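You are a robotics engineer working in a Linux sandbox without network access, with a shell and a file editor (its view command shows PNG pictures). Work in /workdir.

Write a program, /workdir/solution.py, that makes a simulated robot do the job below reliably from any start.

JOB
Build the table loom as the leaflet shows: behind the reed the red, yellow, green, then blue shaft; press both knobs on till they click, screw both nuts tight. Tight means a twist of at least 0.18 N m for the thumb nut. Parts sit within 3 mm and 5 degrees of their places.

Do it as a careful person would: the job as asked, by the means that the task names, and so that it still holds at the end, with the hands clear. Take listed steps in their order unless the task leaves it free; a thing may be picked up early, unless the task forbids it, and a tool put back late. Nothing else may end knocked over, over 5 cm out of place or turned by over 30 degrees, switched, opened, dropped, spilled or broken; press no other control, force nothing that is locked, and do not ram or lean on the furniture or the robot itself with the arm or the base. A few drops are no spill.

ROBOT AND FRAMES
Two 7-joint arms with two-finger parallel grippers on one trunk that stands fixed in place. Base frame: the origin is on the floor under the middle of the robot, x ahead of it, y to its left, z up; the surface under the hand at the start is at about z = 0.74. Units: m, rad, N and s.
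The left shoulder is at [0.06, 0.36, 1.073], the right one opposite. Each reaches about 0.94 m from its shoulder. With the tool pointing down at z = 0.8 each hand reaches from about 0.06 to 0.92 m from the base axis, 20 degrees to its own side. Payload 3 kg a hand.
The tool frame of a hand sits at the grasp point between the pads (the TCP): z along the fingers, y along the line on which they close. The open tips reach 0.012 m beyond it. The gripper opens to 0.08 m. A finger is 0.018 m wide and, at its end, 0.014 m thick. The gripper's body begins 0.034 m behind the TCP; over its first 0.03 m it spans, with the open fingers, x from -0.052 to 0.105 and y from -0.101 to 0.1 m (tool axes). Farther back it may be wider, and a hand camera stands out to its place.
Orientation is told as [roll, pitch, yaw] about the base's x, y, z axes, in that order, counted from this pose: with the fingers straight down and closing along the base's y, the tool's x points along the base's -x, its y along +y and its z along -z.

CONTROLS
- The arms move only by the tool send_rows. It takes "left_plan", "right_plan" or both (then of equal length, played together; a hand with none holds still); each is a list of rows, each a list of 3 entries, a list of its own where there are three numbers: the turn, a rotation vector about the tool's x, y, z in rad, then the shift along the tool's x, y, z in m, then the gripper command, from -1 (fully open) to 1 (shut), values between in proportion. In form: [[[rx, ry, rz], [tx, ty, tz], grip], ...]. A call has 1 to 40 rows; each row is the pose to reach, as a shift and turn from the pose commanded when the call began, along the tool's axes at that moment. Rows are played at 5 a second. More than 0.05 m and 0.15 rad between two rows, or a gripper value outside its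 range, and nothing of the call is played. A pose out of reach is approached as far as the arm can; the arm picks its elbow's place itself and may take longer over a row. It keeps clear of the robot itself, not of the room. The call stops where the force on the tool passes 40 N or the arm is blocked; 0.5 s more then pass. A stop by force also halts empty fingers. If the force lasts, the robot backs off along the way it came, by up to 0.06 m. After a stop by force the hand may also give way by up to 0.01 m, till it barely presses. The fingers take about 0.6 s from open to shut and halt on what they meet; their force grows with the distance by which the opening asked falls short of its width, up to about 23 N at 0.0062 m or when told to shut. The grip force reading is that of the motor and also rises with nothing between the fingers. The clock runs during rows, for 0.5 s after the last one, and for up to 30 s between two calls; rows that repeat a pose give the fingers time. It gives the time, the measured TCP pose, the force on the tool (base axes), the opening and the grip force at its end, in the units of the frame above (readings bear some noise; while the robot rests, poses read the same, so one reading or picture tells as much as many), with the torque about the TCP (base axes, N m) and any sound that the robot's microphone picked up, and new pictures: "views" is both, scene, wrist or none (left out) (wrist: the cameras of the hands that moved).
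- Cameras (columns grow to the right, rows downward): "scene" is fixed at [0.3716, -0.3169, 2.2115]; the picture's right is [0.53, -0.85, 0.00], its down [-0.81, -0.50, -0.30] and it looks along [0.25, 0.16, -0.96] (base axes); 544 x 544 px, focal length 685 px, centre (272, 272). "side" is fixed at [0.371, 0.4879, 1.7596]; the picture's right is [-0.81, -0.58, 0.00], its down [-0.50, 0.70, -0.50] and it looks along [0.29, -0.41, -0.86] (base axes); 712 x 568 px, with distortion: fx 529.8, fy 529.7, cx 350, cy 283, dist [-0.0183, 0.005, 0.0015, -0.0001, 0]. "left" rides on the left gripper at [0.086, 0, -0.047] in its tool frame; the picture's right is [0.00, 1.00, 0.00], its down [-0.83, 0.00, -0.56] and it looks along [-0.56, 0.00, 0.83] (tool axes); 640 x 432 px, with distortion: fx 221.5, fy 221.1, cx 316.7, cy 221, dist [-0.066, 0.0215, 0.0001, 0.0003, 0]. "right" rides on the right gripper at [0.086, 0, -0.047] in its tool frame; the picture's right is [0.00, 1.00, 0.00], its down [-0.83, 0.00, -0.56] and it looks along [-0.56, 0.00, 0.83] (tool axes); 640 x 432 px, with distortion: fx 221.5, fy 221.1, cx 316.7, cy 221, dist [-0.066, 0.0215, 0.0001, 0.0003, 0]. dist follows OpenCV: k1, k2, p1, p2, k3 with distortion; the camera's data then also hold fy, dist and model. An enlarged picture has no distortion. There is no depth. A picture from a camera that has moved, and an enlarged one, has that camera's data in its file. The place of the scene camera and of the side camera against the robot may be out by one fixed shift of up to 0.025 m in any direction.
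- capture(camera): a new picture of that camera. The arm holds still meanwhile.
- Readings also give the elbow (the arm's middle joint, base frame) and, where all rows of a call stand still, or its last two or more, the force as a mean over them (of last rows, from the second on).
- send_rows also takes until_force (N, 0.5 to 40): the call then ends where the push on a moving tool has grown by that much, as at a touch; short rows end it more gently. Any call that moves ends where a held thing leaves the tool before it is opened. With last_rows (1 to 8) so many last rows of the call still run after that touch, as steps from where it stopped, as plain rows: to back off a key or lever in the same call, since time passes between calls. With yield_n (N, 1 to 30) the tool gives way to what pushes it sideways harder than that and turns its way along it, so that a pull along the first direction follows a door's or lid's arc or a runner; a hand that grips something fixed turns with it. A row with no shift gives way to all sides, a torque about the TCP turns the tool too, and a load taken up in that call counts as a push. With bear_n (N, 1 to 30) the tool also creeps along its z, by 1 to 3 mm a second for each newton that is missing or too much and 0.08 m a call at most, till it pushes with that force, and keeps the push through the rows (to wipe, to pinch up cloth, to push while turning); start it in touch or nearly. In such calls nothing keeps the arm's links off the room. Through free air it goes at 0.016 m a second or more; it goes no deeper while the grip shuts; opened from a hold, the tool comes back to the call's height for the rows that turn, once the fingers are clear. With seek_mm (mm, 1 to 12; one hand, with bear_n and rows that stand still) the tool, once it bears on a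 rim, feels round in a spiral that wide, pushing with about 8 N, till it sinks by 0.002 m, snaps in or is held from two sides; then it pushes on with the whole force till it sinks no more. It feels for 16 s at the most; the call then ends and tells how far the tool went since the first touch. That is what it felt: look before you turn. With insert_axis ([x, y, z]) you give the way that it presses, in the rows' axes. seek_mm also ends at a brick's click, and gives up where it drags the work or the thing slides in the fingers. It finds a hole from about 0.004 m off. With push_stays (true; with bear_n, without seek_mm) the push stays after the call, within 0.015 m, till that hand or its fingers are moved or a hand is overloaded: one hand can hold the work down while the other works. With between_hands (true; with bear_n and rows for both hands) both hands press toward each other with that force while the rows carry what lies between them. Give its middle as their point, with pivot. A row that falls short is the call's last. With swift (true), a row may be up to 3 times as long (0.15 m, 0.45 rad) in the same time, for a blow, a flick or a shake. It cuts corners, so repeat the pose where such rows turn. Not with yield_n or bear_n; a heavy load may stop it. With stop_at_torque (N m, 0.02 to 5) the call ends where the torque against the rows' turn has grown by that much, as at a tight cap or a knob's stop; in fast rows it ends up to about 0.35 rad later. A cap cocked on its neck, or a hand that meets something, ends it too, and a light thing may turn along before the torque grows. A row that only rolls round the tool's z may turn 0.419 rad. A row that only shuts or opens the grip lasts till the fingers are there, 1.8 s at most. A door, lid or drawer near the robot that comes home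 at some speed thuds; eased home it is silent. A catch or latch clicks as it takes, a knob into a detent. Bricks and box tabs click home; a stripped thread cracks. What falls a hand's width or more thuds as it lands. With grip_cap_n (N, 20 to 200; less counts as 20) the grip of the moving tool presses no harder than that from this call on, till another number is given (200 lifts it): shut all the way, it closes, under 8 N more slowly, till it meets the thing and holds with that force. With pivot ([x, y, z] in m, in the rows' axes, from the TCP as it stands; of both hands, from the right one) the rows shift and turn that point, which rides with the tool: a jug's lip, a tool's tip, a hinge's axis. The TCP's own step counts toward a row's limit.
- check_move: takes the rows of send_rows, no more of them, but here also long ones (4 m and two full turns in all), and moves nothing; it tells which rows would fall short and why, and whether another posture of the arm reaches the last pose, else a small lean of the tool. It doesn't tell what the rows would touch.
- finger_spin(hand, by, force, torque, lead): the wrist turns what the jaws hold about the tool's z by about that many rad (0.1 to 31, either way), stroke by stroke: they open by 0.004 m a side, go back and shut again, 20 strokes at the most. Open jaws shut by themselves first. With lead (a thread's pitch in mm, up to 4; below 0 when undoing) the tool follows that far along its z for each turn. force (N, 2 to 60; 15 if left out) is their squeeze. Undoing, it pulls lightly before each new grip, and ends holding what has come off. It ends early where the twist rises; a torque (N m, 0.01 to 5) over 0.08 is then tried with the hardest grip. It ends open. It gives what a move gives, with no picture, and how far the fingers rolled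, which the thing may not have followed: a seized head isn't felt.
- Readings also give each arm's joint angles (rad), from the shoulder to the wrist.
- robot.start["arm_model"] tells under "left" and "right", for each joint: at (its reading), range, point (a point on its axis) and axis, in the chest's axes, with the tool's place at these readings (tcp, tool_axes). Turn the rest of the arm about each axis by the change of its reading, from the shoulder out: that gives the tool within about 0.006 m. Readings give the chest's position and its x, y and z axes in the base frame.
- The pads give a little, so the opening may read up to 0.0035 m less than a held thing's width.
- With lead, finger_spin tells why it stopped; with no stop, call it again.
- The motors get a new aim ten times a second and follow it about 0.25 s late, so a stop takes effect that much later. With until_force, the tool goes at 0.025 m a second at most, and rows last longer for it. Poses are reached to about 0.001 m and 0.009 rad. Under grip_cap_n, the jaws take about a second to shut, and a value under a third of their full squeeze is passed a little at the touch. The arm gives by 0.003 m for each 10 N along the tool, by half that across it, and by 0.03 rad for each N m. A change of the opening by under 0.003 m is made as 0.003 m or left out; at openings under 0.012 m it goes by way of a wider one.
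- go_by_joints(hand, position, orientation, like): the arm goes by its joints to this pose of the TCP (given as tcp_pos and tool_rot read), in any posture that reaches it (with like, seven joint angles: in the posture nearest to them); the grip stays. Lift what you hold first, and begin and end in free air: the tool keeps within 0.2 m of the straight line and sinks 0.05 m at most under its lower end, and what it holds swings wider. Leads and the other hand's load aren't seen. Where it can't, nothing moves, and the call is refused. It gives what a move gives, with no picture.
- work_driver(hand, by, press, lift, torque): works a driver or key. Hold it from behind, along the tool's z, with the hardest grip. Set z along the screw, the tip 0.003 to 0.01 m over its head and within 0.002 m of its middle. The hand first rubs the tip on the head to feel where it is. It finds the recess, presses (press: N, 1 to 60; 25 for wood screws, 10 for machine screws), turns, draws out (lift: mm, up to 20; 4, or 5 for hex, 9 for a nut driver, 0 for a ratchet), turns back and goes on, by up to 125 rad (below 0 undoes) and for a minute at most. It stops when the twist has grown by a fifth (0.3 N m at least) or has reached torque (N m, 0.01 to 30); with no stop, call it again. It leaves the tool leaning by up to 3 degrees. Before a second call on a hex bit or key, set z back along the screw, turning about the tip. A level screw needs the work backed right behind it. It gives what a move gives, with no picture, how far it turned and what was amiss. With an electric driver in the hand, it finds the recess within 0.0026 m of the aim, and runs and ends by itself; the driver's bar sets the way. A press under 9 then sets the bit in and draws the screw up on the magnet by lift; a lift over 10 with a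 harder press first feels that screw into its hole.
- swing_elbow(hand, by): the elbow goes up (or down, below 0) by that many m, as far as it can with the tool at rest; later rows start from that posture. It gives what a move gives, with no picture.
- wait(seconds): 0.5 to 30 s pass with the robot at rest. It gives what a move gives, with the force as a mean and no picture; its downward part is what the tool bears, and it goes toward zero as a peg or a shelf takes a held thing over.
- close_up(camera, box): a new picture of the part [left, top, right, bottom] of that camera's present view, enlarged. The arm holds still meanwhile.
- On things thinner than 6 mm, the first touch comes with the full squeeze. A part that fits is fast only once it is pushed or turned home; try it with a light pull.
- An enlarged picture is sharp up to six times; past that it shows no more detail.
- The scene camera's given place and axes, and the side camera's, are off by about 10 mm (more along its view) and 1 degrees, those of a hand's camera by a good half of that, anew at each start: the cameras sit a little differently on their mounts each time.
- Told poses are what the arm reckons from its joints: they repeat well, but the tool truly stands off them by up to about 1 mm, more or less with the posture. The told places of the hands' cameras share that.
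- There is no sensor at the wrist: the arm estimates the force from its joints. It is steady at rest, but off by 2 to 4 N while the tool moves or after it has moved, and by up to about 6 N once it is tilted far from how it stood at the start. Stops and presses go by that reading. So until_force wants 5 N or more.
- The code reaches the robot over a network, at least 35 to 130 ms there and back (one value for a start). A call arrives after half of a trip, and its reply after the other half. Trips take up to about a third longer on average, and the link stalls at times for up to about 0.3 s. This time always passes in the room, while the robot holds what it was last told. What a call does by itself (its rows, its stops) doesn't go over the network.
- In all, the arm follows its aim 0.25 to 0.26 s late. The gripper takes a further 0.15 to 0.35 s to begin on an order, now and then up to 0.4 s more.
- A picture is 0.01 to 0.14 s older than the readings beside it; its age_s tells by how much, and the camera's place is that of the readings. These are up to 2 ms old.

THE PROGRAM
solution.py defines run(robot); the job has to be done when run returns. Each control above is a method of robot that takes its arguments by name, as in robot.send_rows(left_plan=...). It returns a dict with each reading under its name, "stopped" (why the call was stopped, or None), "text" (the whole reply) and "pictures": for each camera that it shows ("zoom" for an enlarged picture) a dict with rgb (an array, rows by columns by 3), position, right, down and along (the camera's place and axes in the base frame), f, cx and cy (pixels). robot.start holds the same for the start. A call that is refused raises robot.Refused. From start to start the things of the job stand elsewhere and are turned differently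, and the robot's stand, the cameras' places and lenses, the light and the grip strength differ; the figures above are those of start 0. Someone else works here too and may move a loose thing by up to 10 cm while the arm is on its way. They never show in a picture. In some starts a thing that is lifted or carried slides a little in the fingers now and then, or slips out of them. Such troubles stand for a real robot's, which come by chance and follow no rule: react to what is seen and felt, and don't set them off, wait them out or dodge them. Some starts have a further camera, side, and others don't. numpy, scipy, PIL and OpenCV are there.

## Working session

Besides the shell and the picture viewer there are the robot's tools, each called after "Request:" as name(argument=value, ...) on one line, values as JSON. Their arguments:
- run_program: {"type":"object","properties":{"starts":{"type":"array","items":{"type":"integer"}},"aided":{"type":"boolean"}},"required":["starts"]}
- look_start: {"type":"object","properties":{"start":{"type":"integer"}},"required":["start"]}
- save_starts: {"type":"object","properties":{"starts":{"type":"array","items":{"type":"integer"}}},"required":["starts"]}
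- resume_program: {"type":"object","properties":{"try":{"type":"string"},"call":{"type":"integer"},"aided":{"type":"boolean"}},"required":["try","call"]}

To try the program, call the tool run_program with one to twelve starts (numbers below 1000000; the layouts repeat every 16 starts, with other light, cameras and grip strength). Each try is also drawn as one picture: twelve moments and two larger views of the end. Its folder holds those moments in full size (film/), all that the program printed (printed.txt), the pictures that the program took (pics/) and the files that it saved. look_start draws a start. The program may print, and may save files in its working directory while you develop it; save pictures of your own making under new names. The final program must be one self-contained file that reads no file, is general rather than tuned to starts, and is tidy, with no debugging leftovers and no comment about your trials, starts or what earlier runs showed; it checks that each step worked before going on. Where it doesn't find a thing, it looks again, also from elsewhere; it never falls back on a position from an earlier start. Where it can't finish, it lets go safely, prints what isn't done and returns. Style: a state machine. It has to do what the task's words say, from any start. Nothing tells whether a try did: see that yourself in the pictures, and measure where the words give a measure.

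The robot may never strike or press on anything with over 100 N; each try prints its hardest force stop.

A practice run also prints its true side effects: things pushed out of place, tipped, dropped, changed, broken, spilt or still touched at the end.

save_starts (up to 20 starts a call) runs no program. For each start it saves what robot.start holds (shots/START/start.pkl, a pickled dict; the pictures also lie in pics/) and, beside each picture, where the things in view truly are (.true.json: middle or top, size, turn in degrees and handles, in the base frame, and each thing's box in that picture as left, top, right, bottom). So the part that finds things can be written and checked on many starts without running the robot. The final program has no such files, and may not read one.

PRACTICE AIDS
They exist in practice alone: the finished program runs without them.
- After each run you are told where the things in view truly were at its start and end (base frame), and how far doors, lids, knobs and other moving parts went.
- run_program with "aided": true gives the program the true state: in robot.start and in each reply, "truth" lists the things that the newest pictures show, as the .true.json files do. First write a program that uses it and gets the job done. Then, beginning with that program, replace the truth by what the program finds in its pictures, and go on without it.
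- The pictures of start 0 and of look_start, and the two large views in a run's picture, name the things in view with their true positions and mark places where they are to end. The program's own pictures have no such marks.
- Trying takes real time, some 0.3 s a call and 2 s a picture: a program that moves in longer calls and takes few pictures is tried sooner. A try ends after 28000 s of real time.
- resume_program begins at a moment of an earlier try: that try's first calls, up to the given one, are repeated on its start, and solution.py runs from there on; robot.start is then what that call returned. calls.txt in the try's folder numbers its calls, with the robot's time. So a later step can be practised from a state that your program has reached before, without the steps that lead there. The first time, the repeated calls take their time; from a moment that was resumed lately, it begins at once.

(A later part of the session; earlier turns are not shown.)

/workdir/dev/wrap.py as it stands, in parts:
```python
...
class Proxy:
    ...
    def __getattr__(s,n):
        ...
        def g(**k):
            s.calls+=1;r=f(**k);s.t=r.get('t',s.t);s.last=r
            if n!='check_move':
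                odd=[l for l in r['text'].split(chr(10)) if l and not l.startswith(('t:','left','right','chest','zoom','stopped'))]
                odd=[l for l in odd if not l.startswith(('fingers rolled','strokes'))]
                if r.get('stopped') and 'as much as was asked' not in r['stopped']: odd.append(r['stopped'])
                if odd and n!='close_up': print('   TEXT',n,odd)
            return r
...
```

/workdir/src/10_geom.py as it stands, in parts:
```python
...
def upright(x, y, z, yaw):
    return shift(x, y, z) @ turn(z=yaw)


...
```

```bash
cd /workdir && cat runs/035_*/log_end.txt; echo; ls runs/035_start1000 | head -5; grep -n -B12 -A6 "slipped" runs/035_start1001/log.txt | cut -c1-260
```

```text
real 1685 cpu 153real 808 cpu 126real 3249 cpu 1320real 1285 cpu 460
calls.txt
ck_001_survey_call0.pkl
ck_002_choose_call46.pkl
ck_003_sight_call46.pkl
ck_004_take_call51.pkl
101-[43] carry c214 t380 
102-   carry 30.10
103-[44] aim c216 t386 
104-   held 0.87 [ 0.2 -0.  -3.8 -0.  -0.2 -0.5]
105-   held 0.87 [-0.1 -0.  -0.  -0.   0.3 -0.6]
106-   base 0.88 [ 0.2  1.9  0.1 -1.1 -1.1  1.8]
107-   host 0.90 [ 0.1 -0.5  0.1  0.1  0.2  2.6]
108-   host 0.89 [ 0.   0.3 -0.2  5.  -1.1 -0.4]
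109-   aim
110-   goal [ 0.3 -0.   0.  -0.   0.   0.9]
111-   TEXT send_rows ['stopped in row 5 (right hand): the held thing left the tool; the commanded pose is now the measured one']
112-[45] insert c226 t392 
113:Setback: the warp roller has slipped out of the fingers
114-[46] recover c227 t394 
115-[47] choose c230 t400 
116-[48] search c230 t400 
117-   search False
118-   stock ['warp roller']
119-[49] choose c261 t461 
```

```bash
cd /workdir && grep -n -B7 -A16 "slipped" runs/035_start1002/log.txt | cut -c1-260
```

```text
394-[125] choose c558 t792 
395-[126] sight c558 t792 yellow shaft r
396-   sight 0.94 [ 0.9  0.4  0.5  0.  -0.  -3.7]
397-[127] take c562 t796 
398-   take 5.70 [-0.2 -0.1 -0.5 -1.5  4.9 -3. ]
399-[128] carry c565 t802 
400-   TEXT send_rows ['stopped in row 5 (right hand): the held thing left the tool; the commanded pose is now the measured one']
401:Setback: the yellow shaft has slipped out of the fingers
402-[129] recover c566 t804 
403-[130] choose c568 t810 
404-[131] search c568 t810 
405-   search True
406-[132] choose c574 t824 
407-[133] sight c574 t824 yellow shaft r
408-   sight 0.83 [-2.  -0.8  0.6  0.4 -0.3  4.2]
409-[134] take c578 t829 
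410-   take 6.20 [-0.6 -2.1 -0.5 10.4 -1.7 -2. ]
411-[135] carry c581 t836 
412-   carry 5.70
413-[136] aim c583 t842 
414-   held 1.00 [ 1.3 -0.3 -0.7  0.3  5.  -1.6]
415-   held 0.99 [-0.  -0.2 -0.3  0.2  0.6 -1.8]
416-   base 0.85 [ 0.   0.2  0.2  0.5 -0.3  0.3]
417-   host 0.87 [ 0.  -0.1 -0.3 -0.1 -0.7 -1.5]
--
482-[156] choose c677 t951 
483-[157] sight c677 t951 castle top l
484-   sight 0.97 [ 0.7  0.  -0.6 -0.   0.4 -0.3]
485-[158] take c683 t965 
486-   take 43.60 [-0.3  0.5 -0.  -2.1 -0.4 -2.3]
487-[159] carry c686 t972 
488-   TEXT send_rows ['stopped in row 4 (left hand): the held thing left the tool; the commanded pose is now the measured one']
489:Setback: the castle top has slipped out of the fingers
490-[160] recover c688 t975 
491-[161] choose c690 t980 
492-[162] search c690 t980 
493-   search True
494-[163] choose c696 t994 
495-[164] sight c696 t994 castle top l
496-   sight 0.97 [ 0.7 -0.1 -0.5 -0.1  0.3 -0.6]
497-[165] take c700 t999 
498-   take 43.60 [-0.5  0.1 -0.2 -2.1  3.7  0.4]
499-[166] carry c703 t1006 
500-   carry 43.60
501-[167] aim c705 t1013 
502-   held 0.95 [-0.  -0.1 -0.6 -0.1 -0.1  0.1]
503-   held 0.98 [-0.1 -0.   0.2 -0.  -1.4 -1.2]
504-   base 0.76 [ 0.3  1.4 -0.  -0.5  0.9 -0.8]
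505-   host 0.89 [-0.3  0.1 -0.7  1.6 -0.2 -1.3]
```

```bash
cd /workdir
grep -n "sight c\|Setback\|TEXT" runs/035_start1000/log.txt | cut -c1-200 | head -40; n=$(grep -n "warp roller r" runs/035_start1000/log.txt | head -1 | cut -d: -f1); sed -n "$n,+52p" runs/035_start1000/log.txt | cut -c1-150
```

```text
4:[3] sight c46 t82 park base l
13:[8] sight c63 t149 park base l
22:[13] sight c81 t182 right side l
44:[21] sight c110 t215 left side l
88:[34] sight c170 t275 warp roller r
319:Setback: the warp roller does not go in
322:[86] sight c467 t548 warp roller r
553:Setback: the warp roller does not go in
556:[138] sight c761 t813 warp roller r
679:   TEXT send_rows ['stops so far: 1, the hardest at 41 N', 'stopped in row 4 (right hand): the force on the tool passed its limit at 41 N (the readings are from after the stop); the commanded pose
680:   TEXT send_rows ['stops so far: 1, the hardest at 41 N']
681:   TEXT send_rows ['stops so far: 1, the hardest at 41 N']
682:   TEXT send_rows ['stops so far: 1, the hardest at 41 N']
683:   TEXT send_rows ['stops so far: 1, the hardest at 41 N']
685:   TEXT send_rows ['stops so far: 1, the hardest at 41 N']
688:   TEXT send_rows ['stops so far: 1, the hardest at 41 N']
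690:   TEXT send_rows ['stops so far: 1, the hardest at 41 N']
691:   TEXT send_rows ['stops so far: 1, the hardest at 41 N']
692:   TEXT send_rows ['stops so far: 1, the hardest at 41 N']
693:   TEXT send_rows ['stops so far: 1, the hardest at 41 N']
694:   TEXT send_rows ['stops so far: 1, the hardest at 41 N']
695:   TEXT send_rows ['stops so far: 1, the hardest at 41 N']
697:   TEXT send_rows ['stops so far: 1, the hardest at 41 N']
700:   TEXT send_rows ['stops so far: 1, the hardest at 41 N']
702:   TEXT send_rows ['stops so far: 1, the hardest at 41 N']
703:   TEXT send_rows ['stops so far: 1, the hardest at 41 N']
704:   TEXT send_rows ['stops so far: 1, the hardest at 41 N']
705:   TEXT send_rows ['stops so far: 1, the hardest at 41 N']
707:   TEXT send_rows ['stops so far: 1, the hardest at 41 N']
710:   TEXT send_rows ['stops so far: 1, the hardest at 41 N']
712:   TEXT send_rows ['stops so far: 1, the hardest at 41 N']
713:   TEXT send_rows ['stops so far: 1, the hardest at 41 N']
714:   TEXT send_rows ['stops so far: 1, the hardest at 41 N']
715:   TEXT send_rows ['stops so far: 1, the hardest at 41 N']
716:   TEXT send_rows ['stops so far: 1, the hardest at 41 N']
717:   TEXT send_rows ['stops so far: 1, the hardest at 41 N']
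719:   TEXT send_rows ['stops so far: 1, the hardest at 41 N']
722:   TEXT send_rows ['stops so far: 1, the hardest at 41 N']
724:   TEXT send_rows ['stops so far: 1, the hardest at 41 N']
725:   TEXT send_rows ['stops so far: 1, the hardest at 41 N']
[34] sight c170 t275 warp roller r
   sight 0.70 [ 1.2  0.9  0.6 -0.   0.6 -1. ]
[35] take c175 t286 
   take 30.10 [-0.1  0.2  0.   1.6 -5.4 -3.5]
[36] carry c178 t293 
   carry 30.10
[37] aim c180 t298 
   held 0.94 [-0.1  0.4 -0.7  0.1 -0.5 -1.4]
   held 0.93 [ 0.1  0.2  0.1  0.1  1.5 -0.9]
   base 0.85 [ 0.9 -1.7  3.1 -5.9  1.2 -1. ]
   host 0.79 [ 0.1  0.2  0.   4.8 -1.1 -0.1]
   host 0.85 [ 0.   0.2 -0.1  0.6 -0.1 -1.6]
   aim
   goal [0.1 0.  0.  0.  0.1 0.3]
[38] insert c190 t306 
   over [-0.2 -0.6 38.1  1.2  2.3 -4.7]
   held 0.98 [-0.   0.1 -0.2  0.  -4.3  0.5]
   sink True [-0.4  0.3 36.3  5.2 -4.3 -5.8] [35.8 36.9] [0.1 0.2 0.1]
[39] aim c198 t313 
   held 0.87 [ 0.7 -0.  -2.3 -0.   1.9  1.2]
   held 0.86 [-0.1 -0.3 -0.1 -0.2  0.4 -0.2]
   base 0.92 [-0.1  0.1 -0.1 -0.  -0.9  0. ]
   host 0.85 [ 0.   0.3 -0.1  4.6 -1.3  0.2]
   host 0.90 [ 0.1  0.2 -0.1  2.2 -0.3 -0.6]
   aim
   goal [ 0.1 -0.   0.  -0.   0.1  0.7]
[40] insert c208 t320 
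   over [-0.2  0.3 38.7  4.1 -4.9  2.4]
   held 0.88 [ 0.2  0.  -0.   0.   1.2 -0.4]
   sink True [-0.3  2.4 35.4  8.1 -0.4  3.4] [35.3 35.4] [ 1.7  0.4 -0.5]
[41] insert c212 t324 
   over [ 1.  -0.5 39.5 -0.9  1.6  3.1]
   held 0.84 [-0.   0.2 -0.1  0.1 -0.4  0.3]
   sink True [ 1.1  0.4 36.6 -0.9 -0.8  3.7] [36.5 36.7] [ 1.3  0.2 -0.3]
[42] insert c218 t329 
   over [-1.  -0.2 38.6 -0.9  1.2  3.4]
   held 0.89 [ 0.   0.1 -0.   0.  -1.8  0.4]
   sink True [-1.2 -0.1 36.6 -0.8 -0.6  3.7] [36.5 36.7] [ 0.6 -0.2 -0.3]
[43] insert c222 t332 
   over [-0.   0.3 39.7 -0.8 -0.6  3.7]
   held 0.88 [ 0.  -0.   0.  -0.   0.2  0.4]
   sink True [-1.2  1.2 36.2 -0.8 -0.4  4.1] [36.1 36.2] [ 0.8 -0.5 -0.2]
[44] aim c229 t338 
   held 0.86 [-0.1 -0.1  0.2 -0.1 -0.2 -0.1]
   held 0.88 [0.1 0.2 0.3 0.1 1.1 0.1]
   base 0.90 [ 0.1 -0.2 -0.  -0.   1.  -0.3]
   host 0.84 [ 0.1  0.2  0.   4.9 -1.1  0. ]
   host 0.90 [ 0.   0.1 -0.1  1.2 -0.2 -0.4]
   aim
   goal [ 0.2  0.   0.  -0.   0.   0. ]
[45] insert c239 t345 
   over [ 0.1 -0.5 38.9  1.2  1.6 -6.1]
   held 0.86 [ 0.  -0.  -0.2 -0.  -5.   0.5]
```

```bash
cd /workdir && sed -i "s/('fingers rolled','strokes')/('fingers rolled','strokes','stops so far')/" dev/wrap.py; grep -v "stops so far: [12], the hardest at 41 N'\]" runs/035_start1000/log.txt > tmp/l.txt; awk '/\[34\]/,/\[86\]/' tmp/l.txt | grep "over\|sink" | cut -c1-100 | paste - - | sed -n '5,40p' | awk '{$1=$1};1' | cut -c1-170 | head -16; ls runs/035_start1000/pics | head -12 | tr '\n' ' '; ls runs/035_start1000/pics | wc -l; ls runs/035_start1000/film
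```

```text
over [-0. 0.3 39.7 -0.8 -0.6 3.7] sink True [-1.2 1.2 36.2 -0.8 -0.4 4.1] [36.1 36.2] [ 0.8 -0.5 -0.2]
over [ 0.1 -0.5 38.9 1.2 1.6 -6.1] sink True [-0.6 0.4 36.6 1.2 -3.3 -5.6] [36.1 37. ] [0.5 0.9 0.4]
over [ 0.8 0.5 39. 1.2 -3.3 -5.6] sink True [ 0.4 1.7 35.6 3.1 -8.1 -11.4] [34.6 36.8] [ 0.5 0.3 -0.3]
over [ 1.3 -0.6 39.3 -2.9 0.4 -3.7] sink True [ 1. 0.1 36.7 -2.8 -2.1 -3.3] [36.4 37. ] [ 0.5 -0.1 0.4]
over [-1.1 0.4 39.1 -2.8 -2.1 -3.3] sink True [-1.2 1.1 36. -2.9 -4.2 -5.4] [35.5 36.6] [-0.1 0.1 0.5]
over [-1. -0.5 38.8 -0.9 3.5 -0.7] sink True [-1.7 -0.2 36.9 -0.8 -0.7 -0. ] [36.8 36.9] [-0.1 -0.1 -0.1]
over [ 2.4 -0.4 39.1 -0.8 1.3 -0.4] sink True [ 2.5 0.5 36.7 -0.8 -2.2 -0.9] [36.4 37. ] [0.1 0. 0.6]
over [-2.9 0.1 39.5 -0.8 -2.2 -0.9] sink True [-3. 0.9 36.7 -1. -1.8 -0.2] [36.4 36.9] [ 0.6 -0.1 -0.1]
over [ 2.3 1. 39.2 -1. -1.8 -0.2] sink True [ 2. 1.3 36.6 -1. -2.8 -3. ] [36.2 37. ] [ 1. 0.1 -0.7]
over [ 3.3 -0.6 38.7 0.8 -3.2 -1.8] sink True [ 2.1 -0. 36.9 0.8 -2.8 -2.4] [36.6 37.3] [-0.6 0.3 0.4]
over [-2.6 0.9 38.7 -1.2 -4.4 -0. ] sink True [-2.2 2.2 36. 0.7 -5.6 -5.6] [35.3 36.8] [ 2.2 -0.9 -0.5]
over [-2.3 -0.7 39.9 3.6 6.1 -2.8] sink True [-2.3 -0.4 37.1 3.7 1.5 -2.1] [37.3 36.9] [ 0.2 0. -0.7]
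over [-0.5 1.5 38.9 -4.3 -1.3 -0.2] sink True [ 0.4 2.9 35.5 -5.3 -3.8 -2.5] [35. 36.] [ 0.3 0.2 -1.1]
over [ 0.3 -1.4 38.9 -0.4 -2.7 -0.9] sink True [-0.6 -1.3 37.1 -0.5 -2.6 -1.5] [36.8 37.4] [-0.1 -1.2 -0.3]
over [ 1.1 2. 38.8 8.5 0.5 -1.5] sink True [ 0.3 3.4 35.2 8.5 -4.2 -1.4] [34.7 35.8] [ 0.1 -1.3 -0.7]
over [ 2. -1.6 38.5 8.5 -4.2 -1.4] sink True [ 1.7 -1.8 37.2 8.5 -1.4 -1.8] [37. 37.4] [ 0.5 -1. 0. ]
000_left.json 000_left.png 000_right.json 000_right.png 000_scene.json 000_scene.png 000_side.json 000_side.png 002_zoom.json 002_zoom.png 003_zoom.json 003_zoom.png 878
00_0s.png
01_41s.png
02_131s.png
03_190s.png
04_264s.png
05_410s.png
06_567s.png
07_864s.png
08_1010s.png
09_1190s.png
10_1478s.png
11_1704s.png
```

View /workdir/runs/035_start1000/ov_207_aim.jpg

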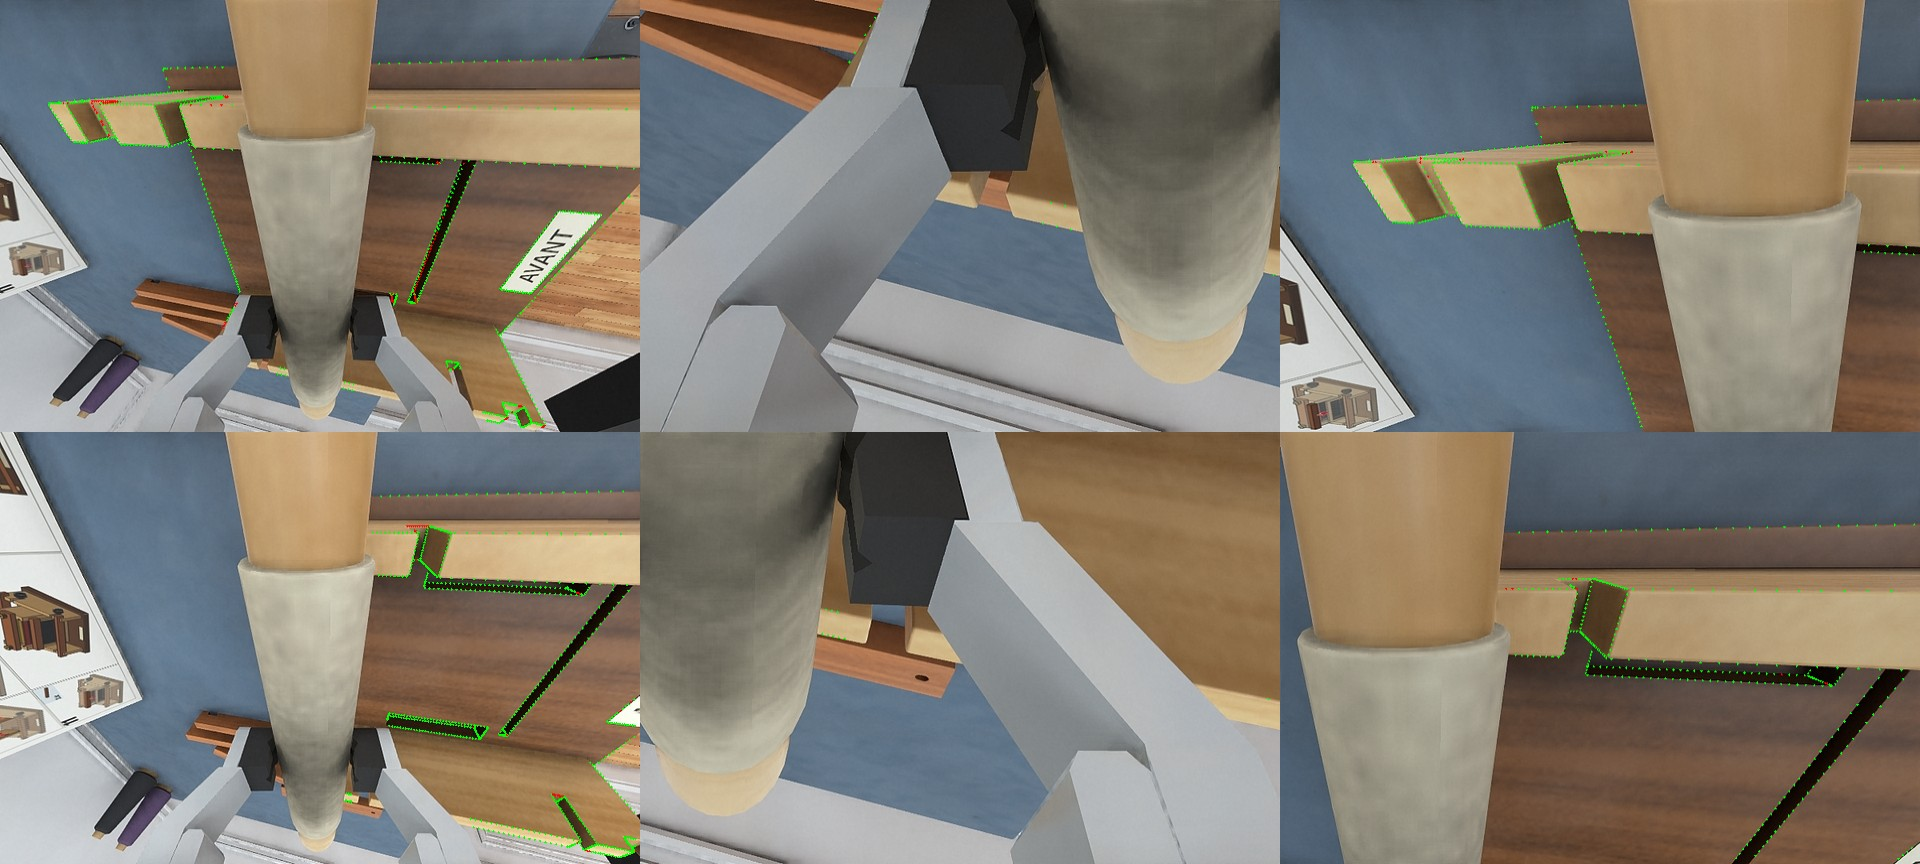

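```bash
cd /workdir; ls; wc -l src/*.py
```

```text
dev
pics
runs
shots
solution.py
src
start0
tmp
tools
   82 src/10_geom.py
  169 src/20_shape.py
   46 src/25_parts.py
  216 src/30_view.py
  239 src/35_find.py
  195 src/40_arm.py
  128 src/50_bench.py
  245 src/60_plan.py
  221 src/70_hands.py
  368 src/90_machine.py
 1909 total
```

```bash
cd /workdir; cat src/90_machine.py
```

```text
# ---------------------------------------------------------------- the state machine

NUDGES = MM * np.array([(0, 0)] + sorted(itertools.product(both_ways(1.2, 2.4, 3.6), both_ways(0.8, 1.6)),
                                         key=lambda nudge: np.hypot(nudge[0], 2 * nudge[1])))
MOST_SETBACKS = 14
THREAD_PITCH = 0.001
NUT_TORQUE = 0.3


class Builder(Hands):
    """Each state is a method that does one step, checks it and returns the name of the next state.

    A step that fails raises Setback, which leads to the state recover.
    """

    def __init__(self, robot):
        super().__init__(robot)
        self.steps = leaflet()
        self.move = None
        self.setbacks = 0

    def run(self, state="survey"):
        while state != "done":
            try:
                state = getattr(self, state)()
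            except (Setback, self.robot.Refused) as trouble:
                print("Setback:", trouble)
                self.setbacks += 1
                state = "recover" if self.setbacks <= MOST_SETBACKS else "give_up"

    @property
    def aside(self):
        """How far to shift the points of view, so that a second look differs from the first."""
        return (0, 0.08, -0.08)[self.setbacks % 3]

    def open_seats(self):
        return [[seat for seat in step if not seat.part] for step in self.steps if not all(seat.part for seat in step)]

    def let_go(self, arm, opening):
        arm.load = None
        arm.jaws(opening)
        arm.go(arm.drawn_in(backed(arm.pose, BACK_OFF)), step=0.015)

    # ---- finding things

    def survey(self):
        bounds, base = self.find_table(self.aside)
        if base is None:
            raise Setback("the base is not in sight")
        for arm in self.arms[::-1]:
            base = self.calibrate(arm, base)
        views = self.sweep(bounds)
        bounds[0, 0] = table_bounds(views)[0, 0]
        self.bench = Bench(bounds, base)
        self.take_stock(views)
        if self.bench.lacking():
            self.take_stock(views + self.sweep(bounds, 0.08))
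        return "choose"

    def take_stock(self, views):
        bench = self.bench
        for name in bench.lacking():
            self.spot(views, name)
        bench.free = bare(views, bench.bounds, TABLE_Z) | bench.cells([[solid] for solid in bench.solids()], 0.025)
        note("stock", bench.lacking(), views[:9], bench.solids())

    def search(self):
        bench, part = self.bench, self.lost
        if part:
            if part is not bench.base and part in bench.parts:
                bench.parts.remove(part)
            y = part.pose[1, 3] + self.aside
            views = [self.look_from_above(y), self.look_from_front(y)]
            if part is not bench.base:
                near = np.clip(part.pose[:2, 3] + [[-0.13], [0.13]], *bench.bounds)
                found = self.spot(views, part.name, near)
                note("search", found, views, bench.solids())
            elif not self.find_base(views):
                raise Setback("the base is not in sight")
            self.lost = None
            if not bench.lacking():
                return "choose"
        self.take_stock(self.sweep(bench.bounds, self.aside))
        seats = self.open_seats()[0]
        if not any(bench.loose(seat.kind) for seat in seats):
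            raise Setback(f"no {seats[0].kind} is in sight")
        return "choose"

    def choose(self):
        bench, steps = self.bench, self.open_seats()
        self.move = None
        if not steps:
            return "inspect"
        if self.lost or not any(bench.loose(seat.kind) for seat in steps[0]):
            return "search"
        self.move = setting_up(self.arms, bench) or next_move(self.arms, bench, steps[0])
        return "sight"

    # ---- fetching a part

    def sight(self):
        move, bench = self.move, self.bench
        arm, part = move.arm, move.part
        arm.opening = move.opening
        self.travel(arm, arm.drawn_in(backed(move.tool(), BACK_OFF)))
        views = self.study(arm, part.shape, part.pose)
        pose, merit = locate(views, part.kind, part.pose, bench.solids(part))
        note("sight", merit, inverse(part.pose) @ pose, views, [(part.shape, pose)])
        if merit < SURE:
            self.lost = part
            raise Setback(f"the {part.name} is not where it was")
        part.pose = move.origin = pose
        return "take"

    def take(self):
        move = self.move
        arm, part, tool = move.arm, move.part, move.tool()
        self.lost = part
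        if arm.go(backed(tool, 0.028), step=0.02, until_force=15) or arm.close_in(tool):
            raise Setback(f"the fingers met something on their way to the {part.name}")
        arm.jaws(SHUT)
        note("take", arm.width * 1e3, inverse(tool) @ arm.pose)
        if not -0.0025 < arm.width - GRASPS[part.kind.form].width < 0.0025 + 0.01 * abs(move.lean):
            arm.jaws(move.opening)
            raise Setback(f"the {part.name} is not between the fingers")
        slid = twist(untwist(inverse(tool) @ arm.pose) * (1, 0, 1, 0, 1, 0))
        self.lost, arm.load, arm.held = None, part, inverse(move.grip @ slid)
        return "draw" if part is self.bench.base else "carry"

    def draw(self):
        move = self.move
        arm, base = move.arm, move.part
        arm.held = inverse(arm.pose) @ base.pose
        stopped = arm.go(move.goal @ inverse(arm.held), step=0.008, until_force=25)
        note("draw", arm.width * 1e3, stopped, arm.force)
        base.pose, self.lost = arm.pose @ arm.held, base
        self.let_go(arm, move.opening)
        if stopped:
            raise Setback("the base has met something")
        return "search"

    def carry(self):
        move = self.move
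        arm, part = move.arm, move.part
        arm.go(raised(arm.pose, 0.025), step=0.008)
        way = (move.seat.depth if move.seat else 0) + 0.012
        self.travel(arm, move.goal @ shift(z=way) @ move.grip)
        note("carry", arm.width * 1e3)
        return "park" if not move.seat else "brace" if part.name == "knob" else "aim"

    def park(self):
        move = self.move
        arm, part = move.arm, move.part
        self.feel(arm, [arm.look(apply(arm.pose @ arm.held, 1.3 * part.shape.corners))])
        arm.close_in(move.goal @ inverse(arm.held))
        part.pose = move.goal
        note("park", inverse(move.goal) @ arm.pose @ arm.held, arm.force)
        self.let_go(arm, move.opening)
        return "choose"

    # ---- setting a part into its seat

    def aim(self):
        move, bench = self.move, self.bench
        arm, part, seat = move.arm, move.part, move.seat
        mouth, views = move.goal @ shift(z=seat.depth), []
        ends = part.shape.bounds[:, 0].clip(-0.11, 0.11) * (not part.kind.round)
        over, *aside = vantages(arm, bench.room(part), mouth)
        arm.go(over, step=0.025)
        for tool in aside or [over]:
            arm.go(tool, step=0.025)
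            views.append(arm.look(apply(bench.base.pose @ shift(z=0.05), 2 * bench.base.shape.corners)))
            self.feel(arm, views[-1:])
            views += [arm.look(apply(mouth, around((x, 0, 0), 0.035))) for x in np.unique(ends)]
        self.gauge(views, seat)
        note("aim", views, [(p.shape, p.pose) for p in bench.parts if p.place is not None])
        move.goal = bench.actual(seat, move.place)
        note("goal", inverse(bench.base.pose @ move.place) @ move.goal)
        arm.go(over, move.goal @ shift(z=seat.depth + 0.02) @ inverse(arm.held), step=0.025)
        return "insert"

    def height(self):
        """How far the load still is from its place, along the axis of its seat."""
        arm = self.move.arm
        return (inverse(self.move.goal) @ arm.pose @ arm.held)[2, 3]

    def poise(self):
        """Holds the load just outside its seat; each further attempt tries another spot nearby."""
        move = self.move
        arm = move.arm
        if move.attempts == len(NUDGES):
            raise Setback(f"the {move.seat.name} does not go in")
        goal = move.goal @ shift(*NUDGES[move.attempts])
        move.attempts += 1
        arm.go(goal @ shift(z=move.seat.depth + 0.003) @ inverse(arm.held), step=0.008)
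        arm.centre(arm.held[:3, 3], goal)
        note("over", inverse(move.goal) @ arm.pose @ arm.held)

    def withdraw(self):
        move = self.move
        move.arm.go(shift(*move.goal[:3, 2] * (move.seat.depth + 0.004 - self.height())) @ move.arm.pose, step=0.005)

    def sink(self, level):
        """Lowers the load along the seat's axis to a level above its place. Returns how far its higher end lags."""
        move = self.move
        arm, part = move.arm, move.part
        stopped = arm.close_in(shift(*move.goal[:3, 2] * (level - 0.0005 - self.height())) @ arm.aim, 7)
        self.feel(arm, [arm.look(apply(arm.pose @ arm.held, part.shape.corners))])
        ends = apply(inverse(move.goal) @ part.pose, part.shape.bounds * (1, 0, 0))[:, 2]
        note("sink", bool(stopped), inverse(move.goal) @ part.pose, ends * 1e3, arm.force)
        return ends.max() - level

    def insert(self):
        move = self.move
        seat = move.seat
        self.poise()
        started = max(seat.depth - 0.006, seat.drop)
        if self.sink(started) > 0.003 or (started > seat.drop + 0.001 and self.sink(seat.drop) > 0.005):
            self.withdraw()
            return "aim" if move.attempts % 4 == 1 else "insert"
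        return "screw" if move.part.name == "nut" else "release"

    def screw(self):
        move = self.move
        arm, way = move.arm, move.seat.drop
        arm.load, self.lost, stops = None, move.part, 0
        for _ in range(7):
            rolled, stopped = arm.spin(5 * np.pi, THREAD_PITCH, NUT_TORQUE)
            note("spin", rolled, stopped, inverse(move.goal) @ arm.pose @ arm.held, arm.width * 1e3)
            way, stops = max(0, way - rolled / (2 * np.pi) * THREAD_PITCH), (stops + 1) * stopped
            if stops == 2:
                self.lost = None
                return "release"
            arm.go(shift(*apply(move.goal, move.grip[:3, 3] + way * UP) - arm.point) @ arm.pose, step=0.005)
        raise Setback(f"the {move.seat.name} does not get tight")

    # ---- pressing a knob on

    def brace(self):
        move, bench = self.move, self.bench
        helper, (roller,) = move.arm.other, bench.hosts(move.seat)
        helper.opening = SHUT
        outward = -bench.base.pose[:3, 0]
        self.cross(helper, raised(shift(*0.012 * outward) @ backing_tool(helper, bench, roller), 0.08))
        views = [helper.look(apply(bench.base.pose, 2 * bench.base.shape.corners)),
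                 helper.look(apply(roller.pose, roller.shape.corners))]
        self.gauge(views, move.seat)
        note("brace", views, [(p.shape, p.pose) for p in bench.parts if p.place is not None])
        tool = backing_tool(helper, bench, roller)
        helper.go(shift(*0.008 * outward) @ tool, step=0.02)
        helper.close_in(tool, 6)
        note("braced", inverse(tool) @ helper.pose, helper.force)
        return "align"

    def align(self):
        move, bench = self.move, self.bench
        arm, part, seat = move.arm, move.part, move.seat
        goal = bench.actual(seat, move.place)
        eye = (inverse(arm.held) @ arm.lens)[:2, 3]
        aside = -unit(eye) * max(np.linalg.norm(eye), 0.025)
        arm.go(goal @ shift(*aside, seat.depth + 0.01) @ inverse(arm.held), step=0.012)
        self.feel(arm, [arm.look(apply(arm.pose @ arm.held, 1.3 * part.shape.corners))])
        views = [arm.look(apply(goal, around((0, 0, 0.01), 0.016)))]
        stub, merit = settle(views, STUB, goal, np.array([0.004, 0.004, 0.001, 0, 0, 0]))
        note("stub", merit, inverse(goal) @ stub, views, [(STUB, stub)])
        move.goal = stub if merit > SURE else goal
        return "press"

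    def press(self):
        move = self.move
        arm, seat, inward = move.arm, move.seat, -move.goal[:3, 2]
        helper = arm.other
        self.poise()
        arm.told = ""
        arm.close_in(shift(*inward * (seat.depth + 0.001)) @ arm.aim, 6)
        force = 0
        for _ in range(24):
            if "snap" in arm.told or force > (34 if self.height() < 0.011 else 9):
                break
            force = self.squeeze(arm, 0.0015 * inward)
            note("push", inverse(move.goal) @ arm.pose @ arm.held, force, (arm.point - helper.point) @ inward * 1e3)
        if "snap" not in arm.told:
            self.squeeze(arm, -0.0003 * max(force, 1) * inward)
            self.withdraw()
            return "align"
        arm.load = None
        self.squeeze(arm, -0.0003 * max(force, 1) * inward)
        arm.jaws(0.042)
        helper.go(shift(*inward * 0.012) @ helper.pose, step=0.01)
        self.cross(helper, helper.home)
        return "release"

    # ---- checking the work

    def release(self):
        move = self.move
        arm, part, seat = move.arm, move.part, move.seat
        part.pose, part.seat, part.place, seat.part = move.goal, seat, move.place, part
        self.let_go(arm, max(arm.width, GRASPS[part.kind.form].width + 2 * FINGER_ROOM[-1]))
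        return "check"

    def check(self):
        move, bench = self.move, self.bench
        arm, part = move.arm, move.part
        pose, home = (None, False) if part.name == "knob" else self.examine(self.study(arm, part.shape, part.pose), part)
        if not home:
            views = self.look_over(part)
            self.gauge(views, part.seat)
            pose, home = self.examine(views, part)
        if not home:
            name, part.seat.part, part.seat, part.place = part.seat.name, None, None, None
            part.pose, self.lost = (part.pose, part) if pose is None else (pose, None)
            raise Setback(f"the {name} does not sit in its place")
        part.pose = bench.actual(part.seat, part.place)
        return "choose"

    def inspect(self):
        bench = self.bench
        views = self.look_over(bench.base)
        self.gauge(views, self.steps[0][0])
        for part in bench.parts:
            if part.seat:
                pose, home = self.examine(views, part)
                if pose is not None and not home:
                    print(f"Not done: the {part.seat.name} is out of its place.")
        for arm in self.arms:
            self.cross(arm, arm.home)
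        print("All steps of the leaflet are done.")
        return "done"

    # ---- after a setback

    def clear_hands(self):
        """Puts back what a hand still holds and takes both hands away from the work."""
        move = self.move
        for arm in sorted(self.arms, key=lambda arm: arm.load is not None):
            part = arm.load
            if part and arm.width < 0.5 * GRASPS[part.kind.form].width:
                part.pose, self.lost, arm.load = arm.pose @ arm.held, part, None
            elif part:
                if part is not self.bench.base:
                    self.travel(arm, raised(move.origin @ move.spin @ inverse(arm.held), 0.03))
                    arm.close_in(move.tool() if move.lean else move.origin @ move.spin @ inverse(arm.held))
                    part.pose = move.origin
                self.let_go(arm, move.opening)
            if apart(arm.pose, arm.home)[0] > 0.05:
                if arm.point[2] < 1.0:
                    arm.go(arm.drawn_in(backed(arm.pose, 0.04)), step=0.01)
                try:
                    self.cross(arm, arm.home)
                except Setback:
                    arm.unwind()

    def recover(self):
        self.clear_hands()
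        return "choose" if self.bench else "survey"

    def give_up(self):
        try:
            self.clear_hands()
        except (Setback, self.robot.Refused) as trouble:
            print("The hands are not clear:", trouble)
        print("Not done:", ", ".join(seat.name for step in self.open_seats() for seat in step) or "the last look")
        return "done"


def run(robot):
    Builder(robot).run()
```

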